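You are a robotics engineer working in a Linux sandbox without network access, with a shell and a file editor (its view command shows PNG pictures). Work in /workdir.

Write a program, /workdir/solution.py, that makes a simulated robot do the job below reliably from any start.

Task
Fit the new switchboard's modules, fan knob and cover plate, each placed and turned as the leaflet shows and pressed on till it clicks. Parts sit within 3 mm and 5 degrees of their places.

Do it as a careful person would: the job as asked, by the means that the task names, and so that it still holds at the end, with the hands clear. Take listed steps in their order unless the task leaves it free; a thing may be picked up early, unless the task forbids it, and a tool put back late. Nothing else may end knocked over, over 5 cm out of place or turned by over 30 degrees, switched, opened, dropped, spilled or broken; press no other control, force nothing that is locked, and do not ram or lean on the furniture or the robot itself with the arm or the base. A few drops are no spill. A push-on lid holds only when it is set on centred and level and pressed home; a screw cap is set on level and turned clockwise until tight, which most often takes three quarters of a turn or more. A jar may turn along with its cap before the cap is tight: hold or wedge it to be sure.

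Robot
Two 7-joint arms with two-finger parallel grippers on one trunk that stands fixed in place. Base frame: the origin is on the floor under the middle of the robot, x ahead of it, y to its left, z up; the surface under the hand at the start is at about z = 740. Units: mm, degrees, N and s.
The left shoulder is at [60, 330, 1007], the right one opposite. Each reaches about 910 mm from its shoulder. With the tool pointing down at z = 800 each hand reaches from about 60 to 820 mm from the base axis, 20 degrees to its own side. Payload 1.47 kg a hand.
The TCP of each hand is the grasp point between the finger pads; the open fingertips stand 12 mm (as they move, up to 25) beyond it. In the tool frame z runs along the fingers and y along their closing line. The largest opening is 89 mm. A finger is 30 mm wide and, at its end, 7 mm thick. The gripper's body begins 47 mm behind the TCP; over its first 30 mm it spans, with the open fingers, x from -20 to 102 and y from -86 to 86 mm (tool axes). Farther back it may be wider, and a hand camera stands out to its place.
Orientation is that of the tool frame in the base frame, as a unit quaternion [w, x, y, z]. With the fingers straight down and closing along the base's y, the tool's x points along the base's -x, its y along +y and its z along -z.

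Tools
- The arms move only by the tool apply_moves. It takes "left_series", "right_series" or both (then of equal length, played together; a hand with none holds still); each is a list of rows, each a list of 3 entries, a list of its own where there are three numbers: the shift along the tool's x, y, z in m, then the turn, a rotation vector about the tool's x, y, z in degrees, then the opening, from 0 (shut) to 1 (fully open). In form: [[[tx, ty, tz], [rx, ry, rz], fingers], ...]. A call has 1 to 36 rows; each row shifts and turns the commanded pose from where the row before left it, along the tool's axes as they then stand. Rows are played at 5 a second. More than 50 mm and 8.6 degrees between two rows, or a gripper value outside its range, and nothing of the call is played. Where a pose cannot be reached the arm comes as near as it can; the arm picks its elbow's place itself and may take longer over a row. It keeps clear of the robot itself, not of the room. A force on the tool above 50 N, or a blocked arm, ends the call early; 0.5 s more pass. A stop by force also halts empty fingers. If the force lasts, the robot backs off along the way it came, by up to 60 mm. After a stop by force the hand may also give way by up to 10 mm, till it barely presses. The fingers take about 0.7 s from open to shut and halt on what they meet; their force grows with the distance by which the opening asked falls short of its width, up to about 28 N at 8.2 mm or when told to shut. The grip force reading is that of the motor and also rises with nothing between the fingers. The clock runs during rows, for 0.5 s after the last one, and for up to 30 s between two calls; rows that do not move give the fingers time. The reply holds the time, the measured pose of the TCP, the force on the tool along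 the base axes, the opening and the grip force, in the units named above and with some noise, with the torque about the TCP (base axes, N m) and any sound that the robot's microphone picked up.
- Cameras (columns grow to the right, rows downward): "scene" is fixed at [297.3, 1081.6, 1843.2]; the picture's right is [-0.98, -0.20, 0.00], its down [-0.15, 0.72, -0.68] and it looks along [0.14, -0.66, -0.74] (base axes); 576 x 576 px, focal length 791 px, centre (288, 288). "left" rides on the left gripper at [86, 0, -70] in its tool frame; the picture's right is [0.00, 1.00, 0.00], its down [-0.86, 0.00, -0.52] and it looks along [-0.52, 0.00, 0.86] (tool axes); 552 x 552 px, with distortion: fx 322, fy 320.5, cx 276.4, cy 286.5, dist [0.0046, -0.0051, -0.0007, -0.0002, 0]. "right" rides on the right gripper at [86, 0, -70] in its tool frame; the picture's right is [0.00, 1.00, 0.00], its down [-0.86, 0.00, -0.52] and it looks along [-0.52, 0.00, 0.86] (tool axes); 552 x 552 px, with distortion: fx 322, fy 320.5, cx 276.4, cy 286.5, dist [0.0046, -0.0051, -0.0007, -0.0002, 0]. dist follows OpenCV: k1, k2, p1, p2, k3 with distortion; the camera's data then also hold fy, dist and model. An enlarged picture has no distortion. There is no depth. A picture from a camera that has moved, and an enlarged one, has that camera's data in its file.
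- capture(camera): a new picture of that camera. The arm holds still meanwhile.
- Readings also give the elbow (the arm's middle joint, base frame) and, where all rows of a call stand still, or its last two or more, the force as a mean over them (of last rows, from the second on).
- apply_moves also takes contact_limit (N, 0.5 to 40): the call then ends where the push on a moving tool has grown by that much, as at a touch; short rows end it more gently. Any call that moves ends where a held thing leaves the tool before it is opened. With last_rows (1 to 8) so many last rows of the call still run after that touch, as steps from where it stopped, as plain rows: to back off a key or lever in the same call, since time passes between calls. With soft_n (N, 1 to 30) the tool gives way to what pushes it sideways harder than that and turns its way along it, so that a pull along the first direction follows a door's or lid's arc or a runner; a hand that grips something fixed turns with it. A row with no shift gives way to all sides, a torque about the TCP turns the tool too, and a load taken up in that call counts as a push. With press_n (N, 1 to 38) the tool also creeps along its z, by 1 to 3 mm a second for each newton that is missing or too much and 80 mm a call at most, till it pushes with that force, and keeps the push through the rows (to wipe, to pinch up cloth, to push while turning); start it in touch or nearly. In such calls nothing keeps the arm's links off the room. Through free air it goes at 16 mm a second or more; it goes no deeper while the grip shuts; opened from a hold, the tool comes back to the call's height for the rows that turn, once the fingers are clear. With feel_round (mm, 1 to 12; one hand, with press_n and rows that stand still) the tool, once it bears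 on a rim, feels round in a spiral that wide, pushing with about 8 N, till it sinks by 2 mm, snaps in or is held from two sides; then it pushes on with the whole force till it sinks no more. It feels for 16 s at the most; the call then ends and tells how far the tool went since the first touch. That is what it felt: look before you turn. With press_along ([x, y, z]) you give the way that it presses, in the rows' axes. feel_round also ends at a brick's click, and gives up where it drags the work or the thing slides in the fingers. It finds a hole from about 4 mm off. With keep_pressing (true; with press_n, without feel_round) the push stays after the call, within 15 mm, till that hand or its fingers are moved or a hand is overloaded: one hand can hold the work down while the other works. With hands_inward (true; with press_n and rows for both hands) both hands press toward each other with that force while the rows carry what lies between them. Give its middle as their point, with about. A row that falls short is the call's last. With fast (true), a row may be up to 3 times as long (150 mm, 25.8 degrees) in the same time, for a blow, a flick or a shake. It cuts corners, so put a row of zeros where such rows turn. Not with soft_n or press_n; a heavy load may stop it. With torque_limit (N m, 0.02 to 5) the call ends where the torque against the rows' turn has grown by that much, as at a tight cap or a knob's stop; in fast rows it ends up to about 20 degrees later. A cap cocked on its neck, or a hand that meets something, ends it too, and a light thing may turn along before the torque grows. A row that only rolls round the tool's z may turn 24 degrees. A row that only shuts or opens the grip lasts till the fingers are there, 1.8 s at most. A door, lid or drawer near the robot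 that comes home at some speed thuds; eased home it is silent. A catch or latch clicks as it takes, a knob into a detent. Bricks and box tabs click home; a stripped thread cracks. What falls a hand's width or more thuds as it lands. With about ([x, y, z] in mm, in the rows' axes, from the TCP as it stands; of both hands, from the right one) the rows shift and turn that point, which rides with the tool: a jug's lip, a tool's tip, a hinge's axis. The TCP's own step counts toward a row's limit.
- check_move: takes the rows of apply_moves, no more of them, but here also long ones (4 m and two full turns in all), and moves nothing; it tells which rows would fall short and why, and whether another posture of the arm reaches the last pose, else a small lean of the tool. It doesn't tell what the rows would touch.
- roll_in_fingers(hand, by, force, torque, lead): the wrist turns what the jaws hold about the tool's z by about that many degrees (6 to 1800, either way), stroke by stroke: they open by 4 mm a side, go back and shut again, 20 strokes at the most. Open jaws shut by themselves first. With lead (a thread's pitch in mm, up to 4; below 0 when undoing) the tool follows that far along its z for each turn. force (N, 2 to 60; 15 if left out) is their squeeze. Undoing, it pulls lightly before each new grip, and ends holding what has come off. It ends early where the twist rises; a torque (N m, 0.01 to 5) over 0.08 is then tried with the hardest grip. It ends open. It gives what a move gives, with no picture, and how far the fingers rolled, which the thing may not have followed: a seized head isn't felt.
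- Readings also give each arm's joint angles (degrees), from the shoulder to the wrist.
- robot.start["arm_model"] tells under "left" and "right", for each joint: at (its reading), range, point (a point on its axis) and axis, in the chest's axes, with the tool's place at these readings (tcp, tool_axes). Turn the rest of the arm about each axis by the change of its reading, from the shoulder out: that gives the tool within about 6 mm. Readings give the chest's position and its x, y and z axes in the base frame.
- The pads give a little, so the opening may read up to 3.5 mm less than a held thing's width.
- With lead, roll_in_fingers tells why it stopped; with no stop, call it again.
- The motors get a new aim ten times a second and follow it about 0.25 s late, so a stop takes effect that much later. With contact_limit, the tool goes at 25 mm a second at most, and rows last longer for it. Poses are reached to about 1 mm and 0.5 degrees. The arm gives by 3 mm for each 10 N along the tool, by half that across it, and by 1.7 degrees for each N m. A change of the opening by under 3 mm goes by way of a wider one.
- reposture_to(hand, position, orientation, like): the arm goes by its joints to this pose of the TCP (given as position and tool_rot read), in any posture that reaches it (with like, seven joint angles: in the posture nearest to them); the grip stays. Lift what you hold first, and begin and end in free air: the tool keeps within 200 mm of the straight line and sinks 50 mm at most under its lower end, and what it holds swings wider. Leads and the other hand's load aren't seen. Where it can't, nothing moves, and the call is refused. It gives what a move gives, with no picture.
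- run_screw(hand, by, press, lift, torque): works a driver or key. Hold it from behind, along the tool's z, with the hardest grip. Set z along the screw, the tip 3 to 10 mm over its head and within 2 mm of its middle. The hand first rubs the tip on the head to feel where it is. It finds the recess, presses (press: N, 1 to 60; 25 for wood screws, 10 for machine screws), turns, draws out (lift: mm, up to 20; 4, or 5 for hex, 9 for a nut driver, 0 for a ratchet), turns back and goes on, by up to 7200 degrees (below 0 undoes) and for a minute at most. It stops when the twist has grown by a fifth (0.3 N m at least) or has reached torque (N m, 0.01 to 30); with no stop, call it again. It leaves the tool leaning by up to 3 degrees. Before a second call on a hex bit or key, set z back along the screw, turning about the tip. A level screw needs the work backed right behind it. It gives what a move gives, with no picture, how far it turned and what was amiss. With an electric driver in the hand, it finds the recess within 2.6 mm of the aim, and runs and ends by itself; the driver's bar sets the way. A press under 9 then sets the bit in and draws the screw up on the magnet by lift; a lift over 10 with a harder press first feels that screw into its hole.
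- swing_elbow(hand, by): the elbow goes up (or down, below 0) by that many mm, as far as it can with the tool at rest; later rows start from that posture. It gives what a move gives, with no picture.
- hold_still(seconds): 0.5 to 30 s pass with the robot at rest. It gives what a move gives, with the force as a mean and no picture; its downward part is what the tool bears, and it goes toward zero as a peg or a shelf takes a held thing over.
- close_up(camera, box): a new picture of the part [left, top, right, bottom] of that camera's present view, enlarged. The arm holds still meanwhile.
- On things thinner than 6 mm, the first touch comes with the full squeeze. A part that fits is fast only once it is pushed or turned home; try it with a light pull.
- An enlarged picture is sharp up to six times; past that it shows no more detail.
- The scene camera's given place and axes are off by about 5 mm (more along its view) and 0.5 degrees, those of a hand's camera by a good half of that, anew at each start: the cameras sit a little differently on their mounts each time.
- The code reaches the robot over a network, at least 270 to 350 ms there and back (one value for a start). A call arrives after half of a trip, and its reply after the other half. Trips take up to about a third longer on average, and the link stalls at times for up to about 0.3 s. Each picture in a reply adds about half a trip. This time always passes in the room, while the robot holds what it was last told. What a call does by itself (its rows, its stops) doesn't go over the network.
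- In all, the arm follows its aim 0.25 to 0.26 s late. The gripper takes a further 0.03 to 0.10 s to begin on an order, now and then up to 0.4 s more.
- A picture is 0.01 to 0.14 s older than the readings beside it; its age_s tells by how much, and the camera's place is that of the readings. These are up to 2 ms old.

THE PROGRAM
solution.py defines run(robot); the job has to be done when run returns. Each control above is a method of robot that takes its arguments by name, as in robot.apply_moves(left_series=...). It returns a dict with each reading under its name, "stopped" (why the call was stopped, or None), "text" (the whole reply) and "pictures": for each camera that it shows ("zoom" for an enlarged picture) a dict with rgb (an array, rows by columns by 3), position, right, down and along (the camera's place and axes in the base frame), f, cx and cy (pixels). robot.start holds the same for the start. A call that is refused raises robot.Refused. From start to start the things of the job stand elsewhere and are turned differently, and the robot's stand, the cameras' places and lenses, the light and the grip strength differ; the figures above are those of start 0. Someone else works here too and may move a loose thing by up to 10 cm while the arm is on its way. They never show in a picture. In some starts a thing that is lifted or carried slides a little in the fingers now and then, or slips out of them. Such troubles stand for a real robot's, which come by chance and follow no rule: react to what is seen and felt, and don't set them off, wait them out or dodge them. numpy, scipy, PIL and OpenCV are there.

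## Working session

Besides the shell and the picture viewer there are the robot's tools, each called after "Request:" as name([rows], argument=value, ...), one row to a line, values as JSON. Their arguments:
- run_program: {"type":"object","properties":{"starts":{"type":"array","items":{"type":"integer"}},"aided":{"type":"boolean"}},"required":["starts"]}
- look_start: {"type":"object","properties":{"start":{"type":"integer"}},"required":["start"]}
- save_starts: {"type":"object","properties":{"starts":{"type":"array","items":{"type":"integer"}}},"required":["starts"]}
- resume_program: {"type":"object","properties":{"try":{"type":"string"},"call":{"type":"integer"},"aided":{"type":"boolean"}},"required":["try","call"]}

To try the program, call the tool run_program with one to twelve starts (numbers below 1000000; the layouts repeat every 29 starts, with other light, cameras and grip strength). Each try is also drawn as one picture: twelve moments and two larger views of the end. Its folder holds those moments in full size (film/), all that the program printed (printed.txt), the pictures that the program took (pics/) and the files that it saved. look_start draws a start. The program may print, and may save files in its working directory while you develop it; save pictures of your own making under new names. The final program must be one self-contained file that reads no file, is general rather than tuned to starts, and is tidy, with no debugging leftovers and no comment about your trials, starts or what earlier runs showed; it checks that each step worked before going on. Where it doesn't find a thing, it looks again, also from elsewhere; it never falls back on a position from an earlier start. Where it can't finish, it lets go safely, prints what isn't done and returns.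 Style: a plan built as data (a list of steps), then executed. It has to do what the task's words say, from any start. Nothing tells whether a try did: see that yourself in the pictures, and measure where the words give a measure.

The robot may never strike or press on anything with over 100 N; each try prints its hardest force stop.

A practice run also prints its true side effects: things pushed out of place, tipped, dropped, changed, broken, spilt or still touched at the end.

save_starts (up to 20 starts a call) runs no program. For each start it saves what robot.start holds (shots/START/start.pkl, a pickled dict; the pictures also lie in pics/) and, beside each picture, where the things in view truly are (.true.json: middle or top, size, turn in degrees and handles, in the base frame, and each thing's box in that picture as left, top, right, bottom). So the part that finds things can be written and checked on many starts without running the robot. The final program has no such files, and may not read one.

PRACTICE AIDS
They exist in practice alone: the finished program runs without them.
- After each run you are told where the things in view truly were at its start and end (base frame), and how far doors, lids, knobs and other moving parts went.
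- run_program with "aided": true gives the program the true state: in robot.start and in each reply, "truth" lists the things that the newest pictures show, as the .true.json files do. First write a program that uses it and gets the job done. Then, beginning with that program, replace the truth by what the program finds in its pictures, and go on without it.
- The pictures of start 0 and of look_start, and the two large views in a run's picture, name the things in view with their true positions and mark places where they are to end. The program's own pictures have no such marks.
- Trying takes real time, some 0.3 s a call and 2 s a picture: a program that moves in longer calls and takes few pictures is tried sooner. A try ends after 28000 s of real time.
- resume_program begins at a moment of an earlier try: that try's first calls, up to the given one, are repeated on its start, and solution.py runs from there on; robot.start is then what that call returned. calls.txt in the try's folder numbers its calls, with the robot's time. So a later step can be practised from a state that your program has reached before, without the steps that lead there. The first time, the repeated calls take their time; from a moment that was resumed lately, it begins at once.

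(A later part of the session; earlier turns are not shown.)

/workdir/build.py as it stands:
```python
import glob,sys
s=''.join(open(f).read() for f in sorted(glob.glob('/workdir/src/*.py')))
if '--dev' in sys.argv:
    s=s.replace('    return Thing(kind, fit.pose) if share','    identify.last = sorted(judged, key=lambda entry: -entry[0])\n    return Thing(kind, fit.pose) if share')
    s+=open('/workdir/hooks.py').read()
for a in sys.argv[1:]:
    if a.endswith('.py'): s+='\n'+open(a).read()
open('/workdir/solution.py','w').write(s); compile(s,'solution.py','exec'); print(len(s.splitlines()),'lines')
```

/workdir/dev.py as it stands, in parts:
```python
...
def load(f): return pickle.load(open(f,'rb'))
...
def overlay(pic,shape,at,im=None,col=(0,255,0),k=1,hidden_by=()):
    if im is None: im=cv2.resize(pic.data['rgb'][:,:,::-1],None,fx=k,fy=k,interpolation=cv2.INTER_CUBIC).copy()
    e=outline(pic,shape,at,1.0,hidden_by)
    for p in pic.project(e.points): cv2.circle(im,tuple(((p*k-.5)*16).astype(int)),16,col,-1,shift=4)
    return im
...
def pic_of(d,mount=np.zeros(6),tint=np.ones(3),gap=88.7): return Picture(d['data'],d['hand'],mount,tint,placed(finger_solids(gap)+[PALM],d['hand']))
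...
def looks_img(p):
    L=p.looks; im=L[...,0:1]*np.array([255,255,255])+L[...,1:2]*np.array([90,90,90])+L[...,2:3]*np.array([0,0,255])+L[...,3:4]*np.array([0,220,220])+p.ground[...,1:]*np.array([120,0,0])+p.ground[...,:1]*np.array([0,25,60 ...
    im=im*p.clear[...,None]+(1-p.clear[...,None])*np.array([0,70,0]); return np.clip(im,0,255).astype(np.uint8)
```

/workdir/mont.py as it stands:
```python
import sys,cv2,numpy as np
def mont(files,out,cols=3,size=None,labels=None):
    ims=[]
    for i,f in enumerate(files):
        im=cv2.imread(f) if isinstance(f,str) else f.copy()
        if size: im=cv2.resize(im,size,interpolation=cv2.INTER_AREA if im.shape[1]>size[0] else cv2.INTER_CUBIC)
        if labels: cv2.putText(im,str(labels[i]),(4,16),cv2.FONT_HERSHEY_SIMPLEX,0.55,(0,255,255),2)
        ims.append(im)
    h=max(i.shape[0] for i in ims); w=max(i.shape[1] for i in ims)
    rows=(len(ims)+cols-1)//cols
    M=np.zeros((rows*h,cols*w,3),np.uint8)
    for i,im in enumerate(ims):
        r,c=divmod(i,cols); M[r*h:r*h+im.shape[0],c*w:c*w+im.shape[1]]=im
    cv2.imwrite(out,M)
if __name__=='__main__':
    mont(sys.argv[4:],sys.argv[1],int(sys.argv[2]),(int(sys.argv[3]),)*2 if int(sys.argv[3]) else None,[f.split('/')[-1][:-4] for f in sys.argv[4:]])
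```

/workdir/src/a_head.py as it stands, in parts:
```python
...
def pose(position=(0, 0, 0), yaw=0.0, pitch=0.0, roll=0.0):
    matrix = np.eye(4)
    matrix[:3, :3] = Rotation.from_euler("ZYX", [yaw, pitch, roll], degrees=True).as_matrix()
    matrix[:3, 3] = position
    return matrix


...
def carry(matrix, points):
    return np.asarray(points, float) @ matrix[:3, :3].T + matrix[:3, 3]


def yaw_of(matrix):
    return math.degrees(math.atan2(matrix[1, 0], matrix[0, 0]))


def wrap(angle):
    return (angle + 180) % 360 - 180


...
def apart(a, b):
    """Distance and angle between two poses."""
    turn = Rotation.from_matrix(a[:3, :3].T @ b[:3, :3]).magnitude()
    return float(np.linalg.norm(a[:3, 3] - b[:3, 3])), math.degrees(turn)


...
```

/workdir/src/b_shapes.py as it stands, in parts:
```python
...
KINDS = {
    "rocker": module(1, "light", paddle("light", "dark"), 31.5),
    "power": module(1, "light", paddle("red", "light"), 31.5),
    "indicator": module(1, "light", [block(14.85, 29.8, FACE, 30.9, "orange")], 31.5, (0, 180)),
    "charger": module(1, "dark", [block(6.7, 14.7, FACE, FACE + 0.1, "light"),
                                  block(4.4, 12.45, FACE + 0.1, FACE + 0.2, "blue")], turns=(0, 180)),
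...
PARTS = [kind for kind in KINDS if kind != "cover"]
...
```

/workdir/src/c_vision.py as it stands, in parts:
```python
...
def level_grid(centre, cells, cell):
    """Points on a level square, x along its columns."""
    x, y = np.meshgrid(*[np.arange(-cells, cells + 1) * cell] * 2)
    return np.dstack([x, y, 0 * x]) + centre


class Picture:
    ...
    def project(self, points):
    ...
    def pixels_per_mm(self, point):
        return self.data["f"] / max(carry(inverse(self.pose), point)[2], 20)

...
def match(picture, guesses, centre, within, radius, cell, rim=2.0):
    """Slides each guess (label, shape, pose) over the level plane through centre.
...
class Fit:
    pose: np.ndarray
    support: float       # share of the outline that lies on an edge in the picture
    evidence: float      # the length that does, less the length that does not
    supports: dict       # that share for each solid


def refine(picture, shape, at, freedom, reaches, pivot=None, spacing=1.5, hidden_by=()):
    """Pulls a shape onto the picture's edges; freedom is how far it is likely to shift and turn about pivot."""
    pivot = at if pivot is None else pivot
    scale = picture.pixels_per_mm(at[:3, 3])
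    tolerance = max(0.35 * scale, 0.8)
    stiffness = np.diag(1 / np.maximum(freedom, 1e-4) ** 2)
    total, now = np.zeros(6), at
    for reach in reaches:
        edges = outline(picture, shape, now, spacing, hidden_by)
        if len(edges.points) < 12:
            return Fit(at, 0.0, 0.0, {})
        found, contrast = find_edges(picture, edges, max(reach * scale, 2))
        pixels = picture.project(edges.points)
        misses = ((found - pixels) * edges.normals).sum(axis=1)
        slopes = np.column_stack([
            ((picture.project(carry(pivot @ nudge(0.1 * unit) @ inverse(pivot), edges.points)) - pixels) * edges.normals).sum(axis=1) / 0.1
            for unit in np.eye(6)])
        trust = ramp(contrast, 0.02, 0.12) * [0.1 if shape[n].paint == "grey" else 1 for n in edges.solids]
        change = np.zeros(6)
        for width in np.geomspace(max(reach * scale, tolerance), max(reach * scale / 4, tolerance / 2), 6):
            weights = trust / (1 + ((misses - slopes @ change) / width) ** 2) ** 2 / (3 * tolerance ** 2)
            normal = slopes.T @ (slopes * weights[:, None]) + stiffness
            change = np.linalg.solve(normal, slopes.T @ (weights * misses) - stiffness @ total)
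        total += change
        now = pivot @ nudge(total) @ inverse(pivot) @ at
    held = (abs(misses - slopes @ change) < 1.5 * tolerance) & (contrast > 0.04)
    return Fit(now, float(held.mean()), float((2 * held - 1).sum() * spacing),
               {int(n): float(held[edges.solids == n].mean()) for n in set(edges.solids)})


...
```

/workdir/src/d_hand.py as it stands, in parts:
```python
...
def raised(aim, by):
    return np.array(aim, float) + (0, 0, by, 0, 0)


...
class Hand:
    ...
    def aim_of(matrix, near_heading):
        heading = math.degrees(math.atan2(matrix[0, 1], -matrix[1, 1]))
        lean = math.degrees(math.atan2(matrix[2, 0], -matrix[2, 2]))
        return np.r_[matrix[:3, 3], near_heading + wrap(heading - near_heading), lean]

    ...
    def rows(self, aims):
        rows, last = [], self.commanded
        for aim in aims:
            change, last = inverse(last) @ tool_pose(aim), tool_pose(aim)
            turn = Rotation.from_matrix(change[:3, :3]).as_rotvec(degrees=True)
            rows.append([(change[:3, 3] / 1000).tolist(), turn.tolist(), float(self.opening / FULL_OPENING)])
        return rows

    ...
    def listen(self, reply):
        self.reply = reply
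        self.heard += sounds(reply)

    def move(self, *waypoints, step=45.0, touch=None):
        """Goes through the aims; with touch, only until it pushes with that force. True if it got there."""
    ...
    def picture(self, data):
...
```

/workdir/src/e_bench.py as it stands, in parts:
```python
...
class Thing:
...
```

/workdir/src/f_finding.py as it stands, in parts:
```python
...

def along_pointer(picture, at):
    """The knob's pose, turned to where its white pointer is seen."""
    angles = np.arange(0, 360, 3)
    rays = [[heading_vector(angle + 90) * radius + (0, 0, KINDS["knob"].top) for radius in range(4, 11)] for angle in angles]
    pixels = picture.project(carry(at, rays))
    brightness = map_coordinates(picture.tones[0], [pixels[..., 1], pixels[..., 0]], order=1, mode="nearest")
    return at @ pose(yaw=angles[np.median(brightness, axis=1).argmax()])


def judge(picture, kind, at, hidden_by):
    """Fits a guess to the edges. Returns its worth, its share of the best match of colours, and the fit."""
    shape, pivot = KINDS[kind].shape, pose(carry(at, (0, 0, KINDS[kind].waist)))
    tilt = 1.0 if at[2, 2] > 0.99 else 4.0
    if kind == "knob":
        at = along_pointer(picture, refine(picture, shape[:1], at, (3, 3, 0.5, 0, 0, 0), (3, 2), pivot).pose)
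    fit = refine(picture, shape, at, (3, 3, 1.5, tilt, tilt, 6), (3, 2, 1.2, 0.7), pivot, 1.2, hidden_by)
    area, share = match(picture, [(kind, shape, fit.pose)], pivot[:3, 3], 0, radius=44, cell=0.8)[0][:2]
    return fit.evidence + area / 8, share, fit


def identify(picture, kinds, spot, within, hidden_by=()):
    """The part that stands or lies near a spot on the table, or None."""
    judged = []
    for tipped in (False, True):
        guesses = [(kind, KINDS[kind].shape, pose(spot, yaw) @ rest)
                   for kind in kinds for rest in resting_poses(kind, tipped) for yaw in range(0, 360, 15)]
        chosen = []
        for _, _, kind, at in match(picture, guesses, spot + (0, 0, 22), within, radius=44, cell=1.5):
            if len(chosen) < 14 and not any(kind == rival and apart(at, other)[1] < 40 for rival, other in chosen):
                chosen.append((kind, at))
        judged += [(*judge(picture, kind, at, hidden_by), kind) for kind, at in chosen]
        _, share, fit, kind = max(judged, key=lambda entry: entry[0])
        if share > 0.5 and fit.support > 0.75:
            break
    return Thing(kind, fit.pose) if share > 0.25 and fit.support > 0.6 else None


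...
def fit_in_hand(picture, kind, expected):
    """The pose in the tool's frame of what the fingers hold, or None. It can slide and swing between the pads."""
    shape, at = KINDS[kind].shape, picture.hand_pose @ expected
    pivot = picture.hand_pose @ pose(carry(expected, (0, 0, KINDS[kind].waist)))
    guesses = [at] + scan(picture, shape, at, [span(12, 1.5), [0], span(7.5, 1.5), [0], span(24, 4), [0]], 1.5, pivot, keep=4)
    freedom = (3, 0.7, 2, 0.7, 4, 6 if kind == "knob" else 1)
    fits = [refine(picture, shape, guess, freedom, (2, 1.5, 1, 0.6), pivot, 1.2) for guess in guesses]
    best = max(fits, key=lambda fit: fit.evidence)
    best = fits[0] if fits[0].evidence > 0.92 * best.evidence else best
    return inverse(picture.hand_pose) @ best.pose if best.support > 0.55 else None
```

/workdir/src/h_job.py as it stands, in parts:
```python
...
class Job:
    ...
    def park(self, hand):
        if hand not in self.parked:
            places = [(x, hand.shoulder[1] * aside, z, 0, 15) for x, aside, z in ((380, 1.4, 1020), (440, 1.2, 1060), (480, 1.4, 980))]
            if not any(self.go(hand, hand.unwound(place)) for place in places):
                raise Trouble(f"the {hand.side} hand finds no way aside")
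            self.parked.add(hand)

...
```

View /workdir/runs/017_start0/film.png

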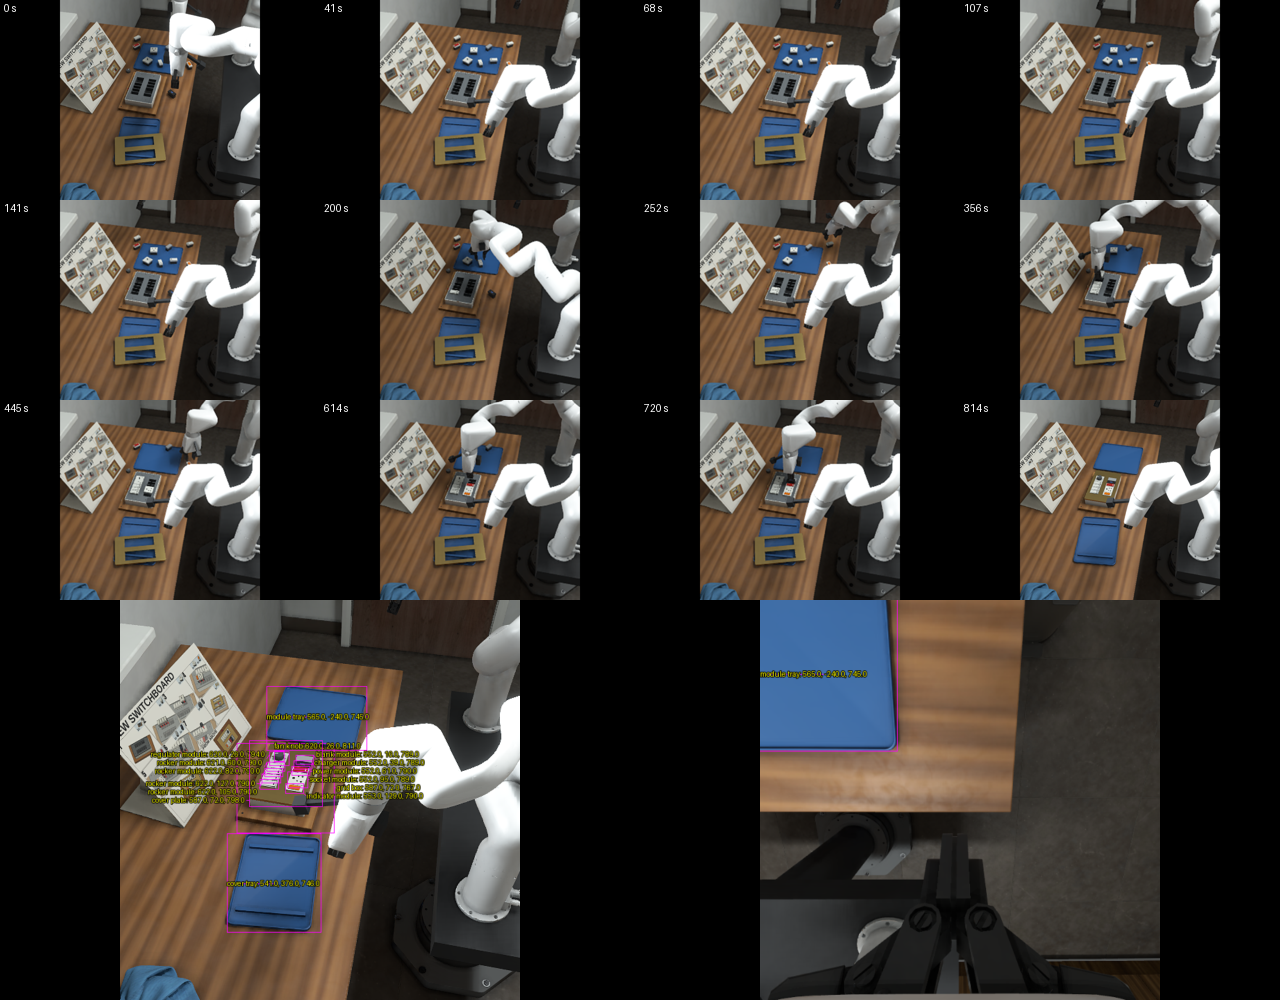

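```bash
cd /workdir; ls runs/017_start0/pics | wc -l; ls runs/017_start0/pics | head -8; cat > tmp/x1.py <<'EOF'
def run(robot):
    np.set_printoptions(suppress=True,precision=1,linewidth=200)
    job=Job(robot); job.park(job.hands['left']); h=job.hands['right']
    h.opening=40
    def rep(tag):
        print(tag.ljust(10),'t',h.reply['t'],'off',(h.aim_of(h.measured,h.aim[3])-h.aim).round(1),np.array(h.reply['right_joint angles']),np.array(h.reply['right_elbow']),list(h.reply.get('pictures',{})))
    def still(n=1):
        h.listen(robot.apply_moves(right_series=h.rows([h.aim]*n)))
    for base in ((620,26,900,0,0),(552,39,900,89,0)):
        A=np.array(base,float)
        h.move(raised(A,42)); rep('arrive')
        still(); rep('still'); still(5); rep('still5'); still(10); rep('still10')
        for z in range(36,-13,-6):
            h.move(raised(A,z),step=2); rep('z%d'%z)
        still(5); rep('still5')
        h.move(raised(A,42),step=15); rep('up')
        h.move(raised(A,20),step=8); rep('z20')
        h.move(raised(A,10),step=2,touch=4); rep('z10')
        for i in range(4):
            h.move(h.aim+(0.8,0,0,0,0)); rep('x+.8')
    print(h.reply['text'])
EOF
python3 build.py tmp/x1.py
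```

```text
194
000_left.json
000_left.png
000_right.json
000_right.png
000_scene.json
000_scene.png
007_left.json
007_left.png
1465 lines
```

Request:
run_program(starts=[0])

```text
start 0: the program ran to its end; ended at 74 s after 44 calls; force stops 0; side effects: none; picture: runs/018_start0/film.png
truly, at the start (base frame, mm): grid box middle [586.0, 72.0, 767.0], turned -91.0 degrees; rocker module middle [470.0, -213.0, 760.0], turned 107.0 degrees; rocker module middle [395.0, -403.0, 756.0], turned 128.0 degrees; rocker module middle [544.0, -173.0, 760.0], turned -155.0 degrees; rocker module middle [747.0, -398.0, 756.0], turned -40.0 degrees; regulator module middle [624.0, -177.0, 764.0], turned -26.0 degrees; indicator module middle [371.0, -194.0, 756.0], turned 30.0 degrees; socket module middle [608.0, -284.0, 759.0], turned 9.0 degrees; power module middle [729.0, -311.0, 756.0], turned 142.0 degrees; charger module middle [433.0, 59.0, 755.0], turned -126.0 degrees; blank module middle [523.0, -339.0, 759.0], turned 149.0 degrees; fan knob middle [720.0, -84.0, 747.0], turned 173.0 degrees; cover plate middle [519.0, 429.0, 756.0], turned -162.0 degrees; module tray middle [565.0, -240.0, 745.0], turned -90.0 degrees; cover tray middle [541.0, 376.0, 746.0], turned -84.0 degrees
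truly, at the end (base frame, mm): grid box middle [586.0, 72.0, 767.0], turned -91.0 degrees; rocker module middle [470.0, -213.0, 760.0], turned 107.0 degrees; rocker module middle [395.0, -403.0, 756.0], turned 128.0 degrees; rocker module middle [544.0, -173.0, 760.0], turned -155.0 degrees; rocker module middle [747.0, -398.0, 756.0], turned -40.0 degrees; regulator module middle [624.0, -177.0, 764.0], turned -26.0 degrees; indicator module middle [371.0, -194.0, 756.0], turned 30.0 degrees; socket module middle [608.0, -284.0, 759.0], turned 9.0 degrees; power module middle [729.0, -311.0, 756.0], turned 142.0 degrees; charger module middle [433.0, 59.0, 755.0], turned -126.0 degrees; blank module middle [523.0, -339.0, 759.0], turned 149.0 degrees; fan knob middle [720.0, -84.0, 747.0], turned 173.0 degrees; cover plate middle [519.0, 429.0, 756.0], turned -162.0 degrees; module tray middle [565.0, -240.0, 745.0], turned -90.0 degrees; switchboard leaflet middle [878.0, 48.0, 873.0], turned -98.0 degrees; cover tray middle [541.0, 376.0, 746.0], turned -84.0 degrees
 32.1 -22.3  82.2  12.7  68.3 -59.4] [ 194.8 -185.9 1226.1] []
z18        t 55.9 off [ 0.1 -0.5  1.1 -0.2 -0. ] [ 53.3  32.4 -22.1  82.7  12.8  67.5 -59.5] [ 193.9 -183.7 1225.9] []
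z12        t 57.3 off [ 0.2 -0.2  1.3 -0.2  0.1] [ 53.3  32.6 -22.   83.4  12.8  66.6 -59.5] [ 196.1 -180.5 1225.6] []
z6         t 58.8 off [-0.1  0.9  1.3 -0.2  0.1] [ 53.2  33.  -21.8  83.7  13.   65.8 -59.5] [ 196.9 -180.1 1225.2] []
z0         t 60.2 off [ 0.7 -0.3  0.8 -0.2  0.1] [ 53.1  33.2 -21.7  84.5  13.   64.9 -59.7] [ 193.3 -181.3 1226. ] []
z-6        t 61.6 off [-0.5  0.1  2.1 -0.2  0.1] [ 53.2  33.4 -21.5  85.   13.1  64.2 -59.7] [ 195.  -177.9 1226.9] []
z-12       t 63.0 off [ 0.5 -0.3  1.1 -0.2 -0. ] [ 53.   33.9 -21.3  85.3  13.3  63.4 -59.9] [ 196.9 -178.1 1221.1] []
still5     t 64.8 off [ 0.6 -0.2  1.3 -0.2  0.1] [ 53.   33.9 -21.3  85.3  13.2  63.3 -59.8] [ 196.9 -178.1 1221.1] []
up         t 66.5 off [-0.3 -1.1  0.2 -0.2 -0. ] [ 52.5  31.1 -21.3  80.6  11.6  70.5 -58.8] [ 192.5 -187.9 1231.6] []
z20        t 67.9 off [-1.1 -1.   1.7 -0.2  0.1] [ 52.4  31.8 -20.8  82.9  11.8  67.5 -58.9] [ 192.5 -187.9 1231.3] []
z10        t 69.7 off [ 0.1  0.1  1.2 -0.2  0.1] [ 53.8  32.9 -22.7  83.5  13.3  66.4 -59.8] [ 193.  -181.6 1226.3] []
x+.8       t 70.8 off [ 0.3  0.4  1.4 -0.2  0.1] [ 53.7  33.1 -22.6  83.1  13.4  66.5 -59.8] [ 195.9 -182.4 1224.6] []
x+.8       t 71.8 off [-0.3 -1.   1.1 -0.2 -0. ] [ 53.6  33.  -22.6  83.3  13.3  66.4 -59.9] [ 194.2 -183.8 1225.9] []
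x+.8       t 72.8 off [-0.3 -0.6  1.2 -0.2  0.1] [ 53.5  33.2 -22.6  83.   13.4  66.6 -60. ] [ 196.  -181.1 1226.7] []
x+.8       t 73.8 off [ 0.1 -0.5  1.  -0.2 -0. ] [ 53.4  33.4 -22.6  82.7  13.4  66.7 -60. ] [ 197.  -178.5 1225.3] []
t: 73.8
left_position: [380.3, 462.3, 1020.4]
left_tool_rot: [0.002, 0.992, 0.002, 0.13]
left_contact_force: [0.2, 0.4, -0.6]
left_torque: [0.01, 0.02, -0.01]
left_finger_gap: 88.7
left_finger_force: 0.0
left_joint angles: [-16.0, -37.6, -8.5, 144.9, 1.0, 58.6, -23.5]
left_elbow: [-74.7, 299.7, 1271.3]
right_position: [555.3, 38.5, 911.0]
right_tool_rot: [-0.001, 0.715, 0.7, -0.001]
right_contact_force: [0.3, 0.1, -1.0]
right_torque: [0.04, -0.01, 0.0]
right_finger_gap: 40.9
right_finger_force: 0.1
right_joint angles: [53.4, 33.4, -22.6, 82.7, 13.4, 66.7, -60.0]
right_elbow: [197.0, -178.5, 1225.3]
right joints allow a turn about the tool's z of: [250.0, -120.0]
chest position: [0.1, -0.1, 1007.0]
chest axes: [[1.0, 0.0, 0.0], [0.0, 1.0, 0.0], [0.0, 0.0, 1.0]]
```

```bash
cd /workdir; head -42 runs/018_start0/printed.txt | cut -c1-130
```

```text
arrive     t 11.8 off [-0.5 -0.7  0.4  0.   0. ] [ 50.9  46.3 -34.   59.8  24.3  80.2  21.6] [ 236.9 -160.3 1179.3] []
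still      t 12.9 off [-0.9 -0.4  0.3  0.1 -0.1] [ 50.9  46.3 -33.9  59.8  24.2  80.2  21.5] [ 236.9 -160.3 1179.3] []
still5     t 14.7 off [-0.9 -0.4  0.3  0.1 -0.1] [ 50.9  46.3 -33.9  59.8  24.2  80.2  21.5] [ 236.9 -160.3 1179.3] []
still10    t 17.5 off [-0.9 -0.4  0.3  0.1 -0.1] [ 50.9  46.3 -33.9  59.8  24.2  80.2  21.5] [ 236.9 -160.3 1179.3] []
z36        t 18.9 off [-1.  -0.8  0.9  0.1 -0.1] [ 51.   46.3 -33.8  60.6  24.3  79.4  21.3] [ 233.1 -160.1 1176.9] []
z30        t 20.3 off [-0.4 -0.4  0.6  0.1 -0.1] [ 52.3  47.2 -36.2  61.2  26.3  79.   20.4] [ 234.8 -155.9 1176.1] []
z24        t 21.8 off [ 0.  -0.3  0.8  0.1 -0.1] [ 52.4  47.4 -36.   61.8  26.3  78.2  20.3] [ 234.1 -157.6 1171.6] []
z18        t 23.2 off [ 0.2 -0.5  0.8  0.1 -0.1] [ 52.5  47.5 -35.9  62.7  26.4  77.3  20.2] [ 234.4 -153.1 1174.1] []
z12        t 24.6 off [ 0.6 -0.6  0.7  0.1 -0.1] [ 52.6  47.7 -35.7  63.3  26.5  76.5  20. ] [ 233.6 -157.2 1170.9] []
z6         t 26.1 off [ 0.6  0.   0.6  0.1 -0.1] [ 52.7  48.  -35.5  63.9  26.5  75.7  20. ] [ 233.4 -153.6 1171.2] []
z0         t 27.5 off [ 0.7 -0.6  1.4  0.1 -0.1] [ 52.7  48.1 -35.4  64.6  26.6  74.9  19.8] [ 234.1 -156.8 1171.7] []
z-6        t 29.0 off [ 0.1 -0.9  0.6  0.1 -0.1] [ 52.9  48.2 -35.2  65.6  26.7  73.9  19.6] [ 230.3 -150.  1171.7] []
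z-12       t 30.4 off [ 0.  -1.   0.8  0.1 -0.1] [ 53.   48.4 -35.1  66.2  26.8  73.1  19.6] [ 232.3 -152.8 1171.1] []
still5     t 32.2 off [ 0.  -0.9  0.9  0.1 -0.1] [ 53.1  48.3 -35.1  66.3  26.8  73.   19.6] [ 232.3 -152.8 1171.1] []
up         t 33.8 off [-0.1 -1.2  1.8  0.1  0. ] [ 51.2  46.6 -35.   59.5  25.   80.6  21.1] [ 234.5 -158.9 1178. ] []
z20        t 35.2 off [-0.3 -0.2  0.4  0.1 -0.1] [ 51.8  47.1 -34.5  62.6  25.3  77.3  20.7] [ 234.8 -158.8 1174. ] []
z10        t 37.1 off [-0.9 -0.4  1.   0.1 -0.1] [ 52.2  47.1 -34.3  64.1  25.3  75.7  20.5] [ 233.2 -155.2 1174.6] []
x+.8       t 38.1 off [-0.5 -0.1  2.2  0.1 -0.1] [ 51.9  47.3 -34.3  63.5  25.3  76.1  20.5] [ 232.2 -154.3 1175.7] []
x+.8       t 39.2 off [-0.2 -0.1  1.6  0.1 -0.1] [ 51.7  47.6 -34.2  63.1  25.4  76.2  20.6] [ 235.  -154.7 1169.9] []
x+.8       t 40.2 off [ 0.1 -1.2  1.6  0.1 -0.1] [ 51.5  47.8 -34.2  62.8  25.4  76.3  20.5] [ 235.2 -156.8 1171.3] []
x+.8       t 41.2 off [-0.7 -0.8  0.9  0.1 -0.1] [ 51.5  47.8 -34.1  62.9  25.4  76.2  20.5] [ 235.2 -156.8 1171.3] []
arrive     t 44.4 off [ 0.1 -0.3  1.3  0.   0.1] [ 53.5  31.4 -22.8  80.3  12.4  70.8 -59.4] [ 192.2 -186.1 1233.1] []
still      t 45.4 off [ 0.2 -0.4  1.5 -0.2 -0. ] [ 53.5  31.5 -22.8  80.2  12.5  70.9 -59.2] [ 192.2 -186.1 1233.1] []
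still5     t 47.2 off [ 0.1 -0.3  1.5 -0.2  0.1] [ 53.5  31.5 -22.8  80.2  12.5  70.9 -59.2] [ 192.2 -186.1 1233.1] []
still10    t 50.1 off [ 0.1 -0.4  1.5 -0.2 -0. ] [ 53.5  31.5 -22.8  80.2  12.5  70.9 -59.2] [ 192.2 -186.1 1233.1] []
z36        t 51.5 off [ 0.4 -0.5  1.3 -0.2 -0. ] [ 53.4  31.8 -22.6  80.7  12.6  70.1 -59.3] [ 192.2 -185.3 1228.3] []
z30        t 53.1 off [ 0.3 -0.3  1.1 -0.2 -0. ] [ 53.4  32.  -22.5  81.4  12.6  69.2 -59.4] [ 193.1 -181.9 1230.9] []
z24        t 54.5 off [ 0.1 -0.3  1.5 -0.2 -0. ] [ 53.4  32.1 -22.3  82.2  12.7  68.3 -59.4] [ 194.8 -185.9 1226.1] []
z18        t 55.9 off [ 0.1 -0.5  1.1 -0.2 -0. ] [ 53.3  32.4 -22.1  82.7  12.8  67.5 -59.5] [ 193.9 -183.7 1225.9] []
z12        t 57.3 off [ 0.2 -0.2  1.3 -0.2  0.1] [ 53.3  32.6 -22.   83.4  12.8  66.6 -59.5] [ 196.1 -180.5 1225.6] []
z6         t 58.8 off [-0.1  0.9  1.3 -0.2  0.1] [ 53.2  33.  -21.8  83.7  13.   65.8 -59.5] [ 196.9 -180.1 1225.2] []
z0         t 60.2 off [ 0.7 -0.3  0.8 -0.2  0.1] [ 53.1  33.2 -21.7  84.5  13.   64.9 -59.7] [ 193.3 -181.3 1226. ] []
z-6        t 61.6 off [-0.5  0.1  2.1 -0.2  0.1] [ 53.2  33.4 -21.5  85.   13.1  64.2 -59.7] [ 195.  -177.9 1226.9] []
z-12       t 63.0 off [ 0.5 -0.3  1.1 -0.2 -0. ] [ 53.   33.9 -21.3  85.3  13.3  63.4 -59.9] [ 196.9 -178.1 1221.1] []
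still5     t 64.8 off [ 0.6 -0.2  1.3 -0.2  0.1] [ 53.   33.9 -21.3  85.3  13.2  63.3 -59.8] [ 196.9 -178.1 1221.1] []
up         t 66.5 off [-0.3 -1.1  0.2 -0.2 -0. ] [ 52.5  31.1 -21.3  80.6  11.6  70.5 -58.8] [ 192.5 -187.9 1231.6] []
z20        t 67.9 off [-1.1 -1.   1.7 -0.2  0.1] [ 52.4  31.8 -20.8  82.9  11.8  67.5 -58.9] [ 192.5 -187.9 1231.3] []
z10        t 69.7 off [ 0.1  0.1  1.2 -0.2  0.1] [ 53.8  32.9 -22.7  83.5  13.3  66.4 -59.8] [ 193.  -181.6 1226.3] []
x+.8       t 70.8 off [ 0.3  0.4  1.4 -0.2  0.1] [ 53.7  33.1 -22.6  83.1  13.4  66.5 -59.8] [ 195.9 -182.4 1224.6] []
x+.8       t 71.8 off [-0.3 -1.   1.1 -0.2 -0. ] [ 53.6  33.  -22.6  83.3  13.3  66.4 -59.9] [ 194.2 -183.8 1225.9] []
x+.8       t 72.8 off [-0.3 -0.6  1.2 -0.2  0.1] [ 53.5  33.2 -22.6  83.   13.4  66.6 -60. ] [ 196.  -181.1 1226.7] []
x+.8       t 73.8 off [ 0.1 -0.5  1.  -0.2 -0. ] [ 53.4  33.4 -22.6  82.7  13.4  66.7 -60. ] [ 197.  -178.5 1225.3] []
```

```bash
cd /workdir; cat >> dev.py <<'EOF'
def rp(run,n):
    f=glob.glob('runs/%s*/p%03d.pkl'%(run,n))[0]; d=load(f); d['data']['rgb']=cv2.imdecode(d['data']['rgb'],1)
    p=pic_of(d,d['mount'],d['tint'],d['gap']); p.truth=d['truth']; p.gap=d['gap']; p.side=d['side']; return p
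def ra(run,n,name): return load(glob.glob('runs/%s*/a%03d_%s.pkl'%(run,n,name))[0])
def bgr(p): return p.data['rgb'][:,:,::-1].copy()
def sheet(ims,cols,size=400,out='tmp/o.png'):
    ims=[cv2.resize(i,(size,size),interpolation=cv2.INTER_AREA) for i in ims]
    while len(ims)%cols: ims.append(ims[0]*0)
    cv2.imwrite(out,np.vstack([np.hstack(ims[i:i+cols]) for i in range(0,len(ims),cols)]))
EOF
ls runs/017_start0/*.pkl | head -3; ls runs/017_start0/ | wc -l; find . -name 'p060.pkl'
```

```text
runs/017_start0/a002_box.pkl
runs/017_start0/a003_box.pkl
runs/017_start0/a004_box.pkl
188
./runs/017_start0/p060.pkl
```

```bash
cd /workdir; cat > tmp/w1.py <<'EOF'
from dev import *
ims=[]
for n in (60,75,89,90):
    p=rp('017',n); ims+= [bgr(p),looks_img(p)]
sheet(ims,4,350)
EOF
PYTHONPATH=. python3 tmp/w1.py
```

```text
Traceback (most recent call last):
  File "/workdir/tmp/w1.py", line 1, in <module>
    from dev import *
  File "/workdir/dev.py", line 2, in <module>
    exec(''.join(open(f).read() for f in sorted(glob.glob('/workdir/src/*.py'))))
    ~~~~^^^^^^^^^^^^^^^^^^^^^^^^^^^^^^^^^^^^^^^^^^^^^^^^^^^^^^^^^^^^^^^^^^^^^^^^^
  File "<string>", line 14, in <module>
ModuleNotFoundError: No module named 'cv2'
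```

View /workdir/tmp/o.png

```text
The path /workdir/tmp/o.png does not exist. Please provide a valid path.
```

```bash
cd /workdir; echo $PYTHONPATH; cat > py <<'EOF'
#!/bin/bash
cd /workdir; PYTHONPATH=/workdir:$PYTHONPATH exec python3 "$@"
EOF
chmod +x py; ./py tmp/w1.py
```

```text
(no output)
```

View /workdir/tmp/o.png

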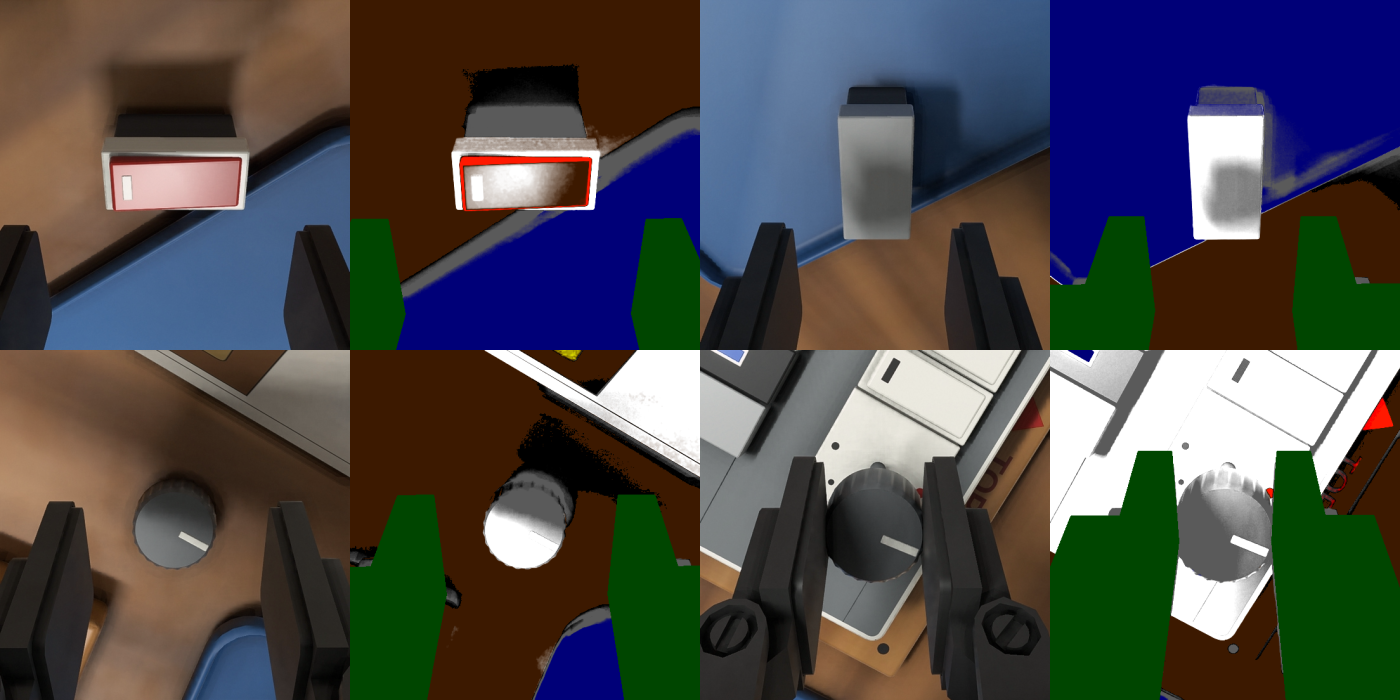

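```bash
cd /workdir; cat > tmp/w2.py <<'EOF'
from dev import *
ims=[]
for n,name in ((14,'identify'),(89,'identify'),(90,'inhand')):
    p=rp('017',n); a=ra('017',n,name)
    at=a['result'][1] if name=='identify' else p.hand_pose@a['result']
    im=overlay(p,KINDS['knob'].shape,at,k=3)
    u,v=(p.project(carry(at,(0,0,12)))*3).astype(int); r=int(p.pixels_per_mm(at[:3,3])*3*18)
    ims.append(im[v-r:v+r,u-r:u+r]); print(yaw_of(at),at[:3,3],[t for t in p.truth if 'knob' in t['name']])
sheet(ims,3,450)
p=rp('017',60); a=ra('017',60,'identify')
for kind in PARTS:
    at=a['spot']*0
for n in (60,65,75,29,32):
    p=rp('017',n); a=ra('017',n,'identify')
    t=min([t for t in p.truth if 'module' in t['name'] and 'tray' not in t['name']],key=lambda t:np.linalg.norm(np.array(t['centre'])[:2]-a['spot'][:2]))
    at=pose(np.r_[t['centre'][:2],a['spot'][2]],t['yaw'])
    print(n,t['name'],[(k,turn,int(judge(p,k,at@pose(yaw=turn),())[0])) for k in PARTS[:5] for turn in (0,180) if turn==0 or len(KINDS[k].turns)==1])
EOF
./py tmp/w2.py
```

```text
172.1381577676539 [720.58 -83.42 740.2 ] [{'name': 'fan knob', 'centre': [720.0, -84.0, 747.0], 'size': [27.0, 27.0, 15.0], 'yaw': 173.0, 'tilt': 0, 'foot_top_z': [740.0, 755.0]}]
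166.1766416723599 [720.68 -83.38 740.19] [{'name': 'fan knob', 'centre': [720.0, -84.0, 747.0], 'size': [27.0, 27.0, 15.0], 'yaw': 173.0, 'tilt': 0, 'foot_top_z': [740.0, 755.0]}]
-89.73958369872953 [620.42  25.28 845.04] [{'name': 'fan knob', 'centre': [621.0, 24.0, 853.0], 'size': [27.0, 27.0, 15.0], 'yaw': -84.0, 'tilt': 0, 'foot_top_z': [845.0, 861.0]}]
60 power module [('rocker', 0, 278), ('rocker', 180, 245), ('power', 0, 365), ('power', 180, 271), ('indicator', 0, 166), ('charger', 0, -77), ('blank', 0, 249)]
65 power module [('rocker', 0, 286), ('rocker', 180, 254), ('power', 0, 369), ('power', 180, 280), ('indicator', 0, 169), ('charger', 0, -73), ('blank', 0, 255)]
75 blank module [('rocker', 0, 209), ('rocker', 180, 230), ('power', 0, 0), ('power', 180, -4), ('indicator', 0, 106), ('charger', 0, 54), ('blank', 0, 235)]
29 rocker module [('rocker', 0, 380), ('rocker', 180, 315), ('power', 0, 161), ('power', 180, 142), ('indicator', 0, 167), ('charger', 0, 26), ('blank', 0, 325)]
32 rocker module [('rocker', 0, 302), ('rocker', 180, 223), ('power', 0, 99), ('power', 180, 104), ('indicator', 0, 118), ('charger', 0, 26), ('blank', 0, 253)]
```

View /workdir/tmp/o.png

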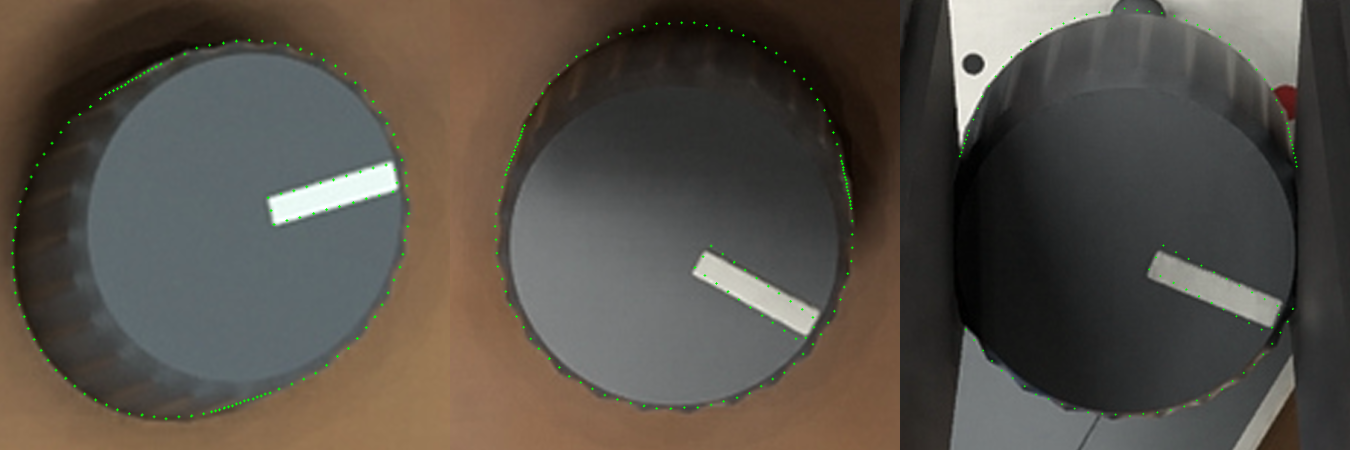

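```bash
cd /workdir; python3 - <<'EOF'
import re
def sub(f,a,b,n=1):
    s=open(f).read(); assert s.count(a)>=1,(f,a); assert n!=1 or s.count(a)==1,(f,a,s.count(a)); open(f,'w').write(s.replace(a,b))
F='src/f_finding.py'
s=open(F).read()
i=s.index('def along_pointer'); j=s.index('def identify')
s=s[:i]+'''def along_pointer(picture, at):
    """The knob's pose, turned to where its white pointer is seen."""
    grid = level_grid((0, 0, KINDS["knob"].top), 70, 0.2)
    tone = cv2.remap(picture.tones[0], np.float32(picture.project(carry(at, grid)) - 0.5), None, cv2.INTER_LINEAR)
    light = cv2.morphologyEx(tone, cv2.MORPH_TOPHAT, np.ones((19, 19), np.uint8)) * (np.hypot(grid[..., 0], grid[..., 1]) < 11.2)
    count, labels = cv2.connectedComponents(np.uint8(light > 0.5 * np.percentile(light, 99)))
    points = grid[labels == max(range(1, count), key=lambda label: light[labels == label].sum(), default=0)][:, :2]
    line = np.linalg.svd(points - points.mean(axis=0), full_matrices=False)[2][0]
    x, y = line * np.sign(line @ points.mean(axis=0))
    return at @ pose(yaw=math.degrees(math.atan2(-x, y)))


def fit_part(picture, kind, at, freedom, reaches, pivot, hidden_by=()):
    """Like refine, but the knob is round, and is turned by its pointer alone."""
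    shape = KINDS[kind].shape
    if kind == "knob":
        at = along_pointer(picture, refine(picture, shape[:1], at, freedom, reaches[:2], pivot).pose)
    fit = refine(picture, shape, at, freedom, reaches, pivot, 1.2, hidden_by)
    if kind == "knob":
        fit.pose = along_pointer(picture, fit.pose)
    return fit


def judge(picture, kind, at, hidden_by):
    """Fits a guess to the edges. Returns its worth, its share of the best match of colours, and the fit."""
    pivot = pose(carry(at, (0, 0, KINDS[kind].waist)))
    tilt = 1.0 if at[2, 2] > 0.99 else 4.0
    fit = fit_part(picture, kind, at, (3, 3, 1.5, tilt, tilt, 6), (3, 2, 1.2, 0.7), pivot, hidden_by)
    area, share = match(picture, [(kind, KINDS[kind].shape, fit.pose)], pivot[:3, 3], 0, radius=44, cell=0.8)[0][:2]
    return fit.evidence + area / 8 + 80 * fit.marks, share, fit


'''+s[j:]
s=s.replace('''    freedom = (3, 0.7, 2, 0.7, 4, 6 if kind == "knob" else 1)
    fits = [refine(picture, shape, guess, freedom, (2, 1.5, 1, 0.6), pivot, 1.2) for guess in guesses]
''','''    fits = [fit_part(picture, kind, guess, (3, 0.7, 2, 0.7, 4, 1), (2, 1.5, 1, 0.6), pivot) for guess in guesses]
''')
s=s.replace('''        _, share, fit, kind = max(judged, key=lambda entry: entry[0])
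        if share > 0.5 and fit.support > 0.75:
            break
    return Thing(kind, fit.pose) if share > 0.25 and fit.support > 0.6 else None''','''        worth, share, fit, kind = max(judged, key=lambda entry: entry[0])
        if fit.support > 0.75 and (share > 0.5 or worth > 350):
            break
    return Thing(kind, fit.pose) if fit.support > 0.6 and (share > 0.25 or worth > 250) else None''')
open(F,'w').write(s)
sub('build.py',"'    return Thing(kind, fit.pose) if share','    identify.last = sorted(judged, key=lambda entry: -entry[0])\\n    return Thing(kind, fit.pose) if share'","'    return Thing(kind, fit.pose) if fit.support > 0.6 and (sh','    identify.last = sorted(judged, key=lambda entry: -entry[0])\\n    return Thing(kind, fit.pose) if fit.support > 0.6 and (sh'")
sub('dev.py',"exec(''.join(open(f).read() for f in sorted(glob.glob('/workdir/src/*.py'))))","exec(''.join(open(f).read() for f in sorted(glob.glob('/workdir/src/*.py'))).replace('    return Thing(kind, fit.pose) if fit.support > 0.6 and (sh','    identify.last = sorted(judged, key=lambda entry: -entry[0])\\n    return Thing(kind, fit.pose) if fit.support > 0.6 and (sh'))")
C='src/c_vision.py'
sub(C,"    supports: dict       # that share for each solid\n","    marks: float         # from -1 if the marks printed on it are missing, to 1 if they are all there\n")
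sub(C,"return Fit(at, 0.0, 0.0, {})","return Fit(at, 0.0, 0.0, 0.0)")
sub(C,'''    return Fit(now, float(held.mean()), float((2 * held - 1).sum() * spacing),
               {int(n): float(held[edges.solids == n].mean()) for n in set(edges.solids)})''','''    votes = 2.0 * held - 1
    on_marks = votes[[shape[n].flat for n in edges.solids]]
    return Fit(now, held.mean(), votes.sum() * spacing, on_marks.sum() / max(len(on_marks), 15))''')
EOF
cat > tmp/w3.py <<'EOF'
# replays identify / inhand of a run:  w3.py RUN [n...]
from dev import *
run=sys.argv[1]; only=[int(a) for a in sys.argv[2:]]
def tr(p,kind,M):
    T=[t for t in p.truth or [] if kind in t['name'] and 'tray' not in t['name']]
    if not T: return ''
    t=min(T,key=lambda t:np.linalg.norm(t['centre']-M[:3,3])); c=carry(M,(0,0,t['size'][2]/2))
    return 'err %s y%.1f'%((c-t['centre']).round(1),wrap(yaw_of(M)-t['yaw']))
for f in sorted(glob.glob('runs/%s*/a*_identify.pkl'%run)+glob.glob('runs/%s*/a*_inhand.pkl'%run)):
    n=int(f.split('/')[-1][1:4])
    if only and n not in only: continue
    p=rp(run,n); a=load(f); t0=time.time()
    if 'inhand' in f:
        if a['kind']!='knob' and not only: continue
        r=fit_in_hand(p,a['kind'],a['expected']); print(n,'inhand',a['kind'],r is not None and tr(p,a['kind'],p.hand_pose@r)); continue
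    r=identify(p,PARTS,a['spot'],a['within']); L=identify.last; w,sh,ft,k=L[0]
    riv=[e for e in L if e[3]!=k or min(apart(e[2].pose@pose(yaw=t),ft.pose)[1] for t in KINDS[k].turns)>30][:1]
    print(n,r and r.kind,'%s w%d sh%.2f sup%.2f m%.1f'%(k,w,sh,ft.support,ft.marks),'| next',[(e[3],int(e[0])) for e in riv],tr(p,k,ft.pose) if r else '','%.1fs'%(time.time()-t0))
EOF
./py tmp/w3.py 017
```

```text
12 regulator regulator w677 sh0.91 sup0.96 m0.9 | next [('regulator', 492)] err [ 0.3 -0.2 -0.4] y-0.2 3.1s
13 charger charger w416 sh0.71 sup0.87 m1.0 | next [('knob', 8)] err [0.8 0.1 0.1] y0.2 3.0s
14 knob knob w233 sh0.71 sup0.89 m1.0 | next [('indicator', -182)] err [0.4 0.6 0.7] y0.4 2.7s
15 None charger w49 sh-0.00 sup0.80 m0.0 | next [('charger', 46)]  10.9s
16 None knob w-41 sh-0.35 sup0.30 m0.0 | next [('knob', -43)]  11.2s
20 blank blank w309 sh0.70 sup0.87 m0.0 | next [('rocker', 196)] err [-0.2  0.3 -0.7] y-0.3 2.7s
21 socket socket w643 sh0.89 sup0.96 m1.0 | next [('regulator', 298)] err [-0.2  0.5 -1.2] y-0.3 3.0s
22 rocker rocker w369 sh0.78 sup0.78 m1.0 | next [('blank', 274)] err [ 0.7  0.6 -0.1] y0.2 2.8s
23 rocker rocker w453 sh0.71 sup0.93 m1.0 | next [('blank', 348)] err [-0.4  0.4 -0.3] y-0.7 2.9s
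24 rocker rocker w405 sh0.71 sup0.84 m1.0 | next [('blank', 300)] err [ 0.4  0.4 -0.1] y-0.6 2.6s
25 rocker rocker w398 sh0.86 sup0.90 m1.0 | next [('blank', 293)] err [ 0.2  0.  -0.2] y0.3 2.7s
26 None regulator w-107 sh0.68 sup0.17 m-1.0 | next [('regulator', -107)]  12.2s
27 indicator indicator w382 sh0.67 sup0.84 m0.0 | next [('blank', 179)] err [1.2 0.4 0.1] y0.1 2.8s
28 power power w475 sh0.88 sup1.00 m1.0 | next [('power', 260)] err [ 0.2 -0.1  0.4] y0.3 3.0s
29 rocker rocker w460 sh0.80 sup0.92 m1.0 | next [('blank', 324)] err [0.1 0.2 0.3] y-0.2 2.6s
32 rocker rocker w379 sh0.83 sup0.86 m1.0 | next [('blank', 256)] err [-0.1  0.2  0.2] y0.3 2.7s
37 rocker rocker w368 sh0.83 sup0.84 m1.0 | next [('blank', 323)] err [ 0.2 -0.3 -0.1] y-0.6 2.6s
40 rocker rocker w414 sh0.74 sup0.96 m1.0 | next [('blank', 290)] err [0.2 0.3 0.4] y0.2 2.7s
43 regulator regulator w665 sh0.86 sup0.97 m1.0 | next [('regulator', 447)] err [-0.4  0.2 -0.4] y-0.3 3.0s
50 socket socket w690 sh0.88 sup0.98 m1.0 | next [('regulator', 358)] err [-0.2  0.  -0.3] y-0.2 2.9s
57 indicator indicator w390 sh0.86 sup0.97 m0.0 | next [('knob', -83)] err [ 0.2 -0.4 -0.4] y-179.9 2.8s
60 power power w402 sh0.19 sup0.94 m0.5 | next [('rocker', 352)] err [-0.5  0.2 -0.8] y0.0 2.9s
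62 None regulator w-134 sh0.52 sup0.04 m-1.0 | next [('regulator', -140)]  12.0s
63 power power w478 sh0.87 sup1.00 m1.0 | next [('power', 261)] err [0.1 0.  0.5] y0.3 2.6s
64 None rocker w-12 sh0.42 sup0.31 m0.0 | next [('knob', -14)]  11.8s
65 power power w407 sh0.19 sup0.95 m0.5 | next [('rocker', 367)] err [-0.5  0.3 -0.5] y0.2 2.5s
67 None regulator w-147 sh0.51 sup0.02 m-1.0 | next [('regulator', -148)]  12.1s
68 power power w478 sh0.87 sup1.00 m1.0 | next [('power', 261)] err [ 0.2 -0.1  0.4] y0.3 2.8s
69 None rocker w117 sh0.40 sup0.56 m0.0 | next [('rocker', 111)]  10.9s
70 power power w539 sh0.85 sup0.95 m1.0 | next [('power', 283)] err [-0.1 -0.3  0.3] y0.3 2.9s
75 blank blank w239 sh0.42 sup0.95 m0.0 | next [('rocker', 150)] err [ 0.2  0.2 -0.5] y179.7 10.0s
82 charger charger w482 sh0.90 sup0.94 m1.0 | next [('knob', -33)] err [ 0.  -0.8 -0.6] y179.7 2.2s
89 knob knob w182 sh0.74 sup0.71 m1.0 | next [('knob', 149)] err [-0.1  0.8  0.6] y0.4 10.4s
90 inhand knob err [ 0.1 -0.2 -4. ] y-1.1
```

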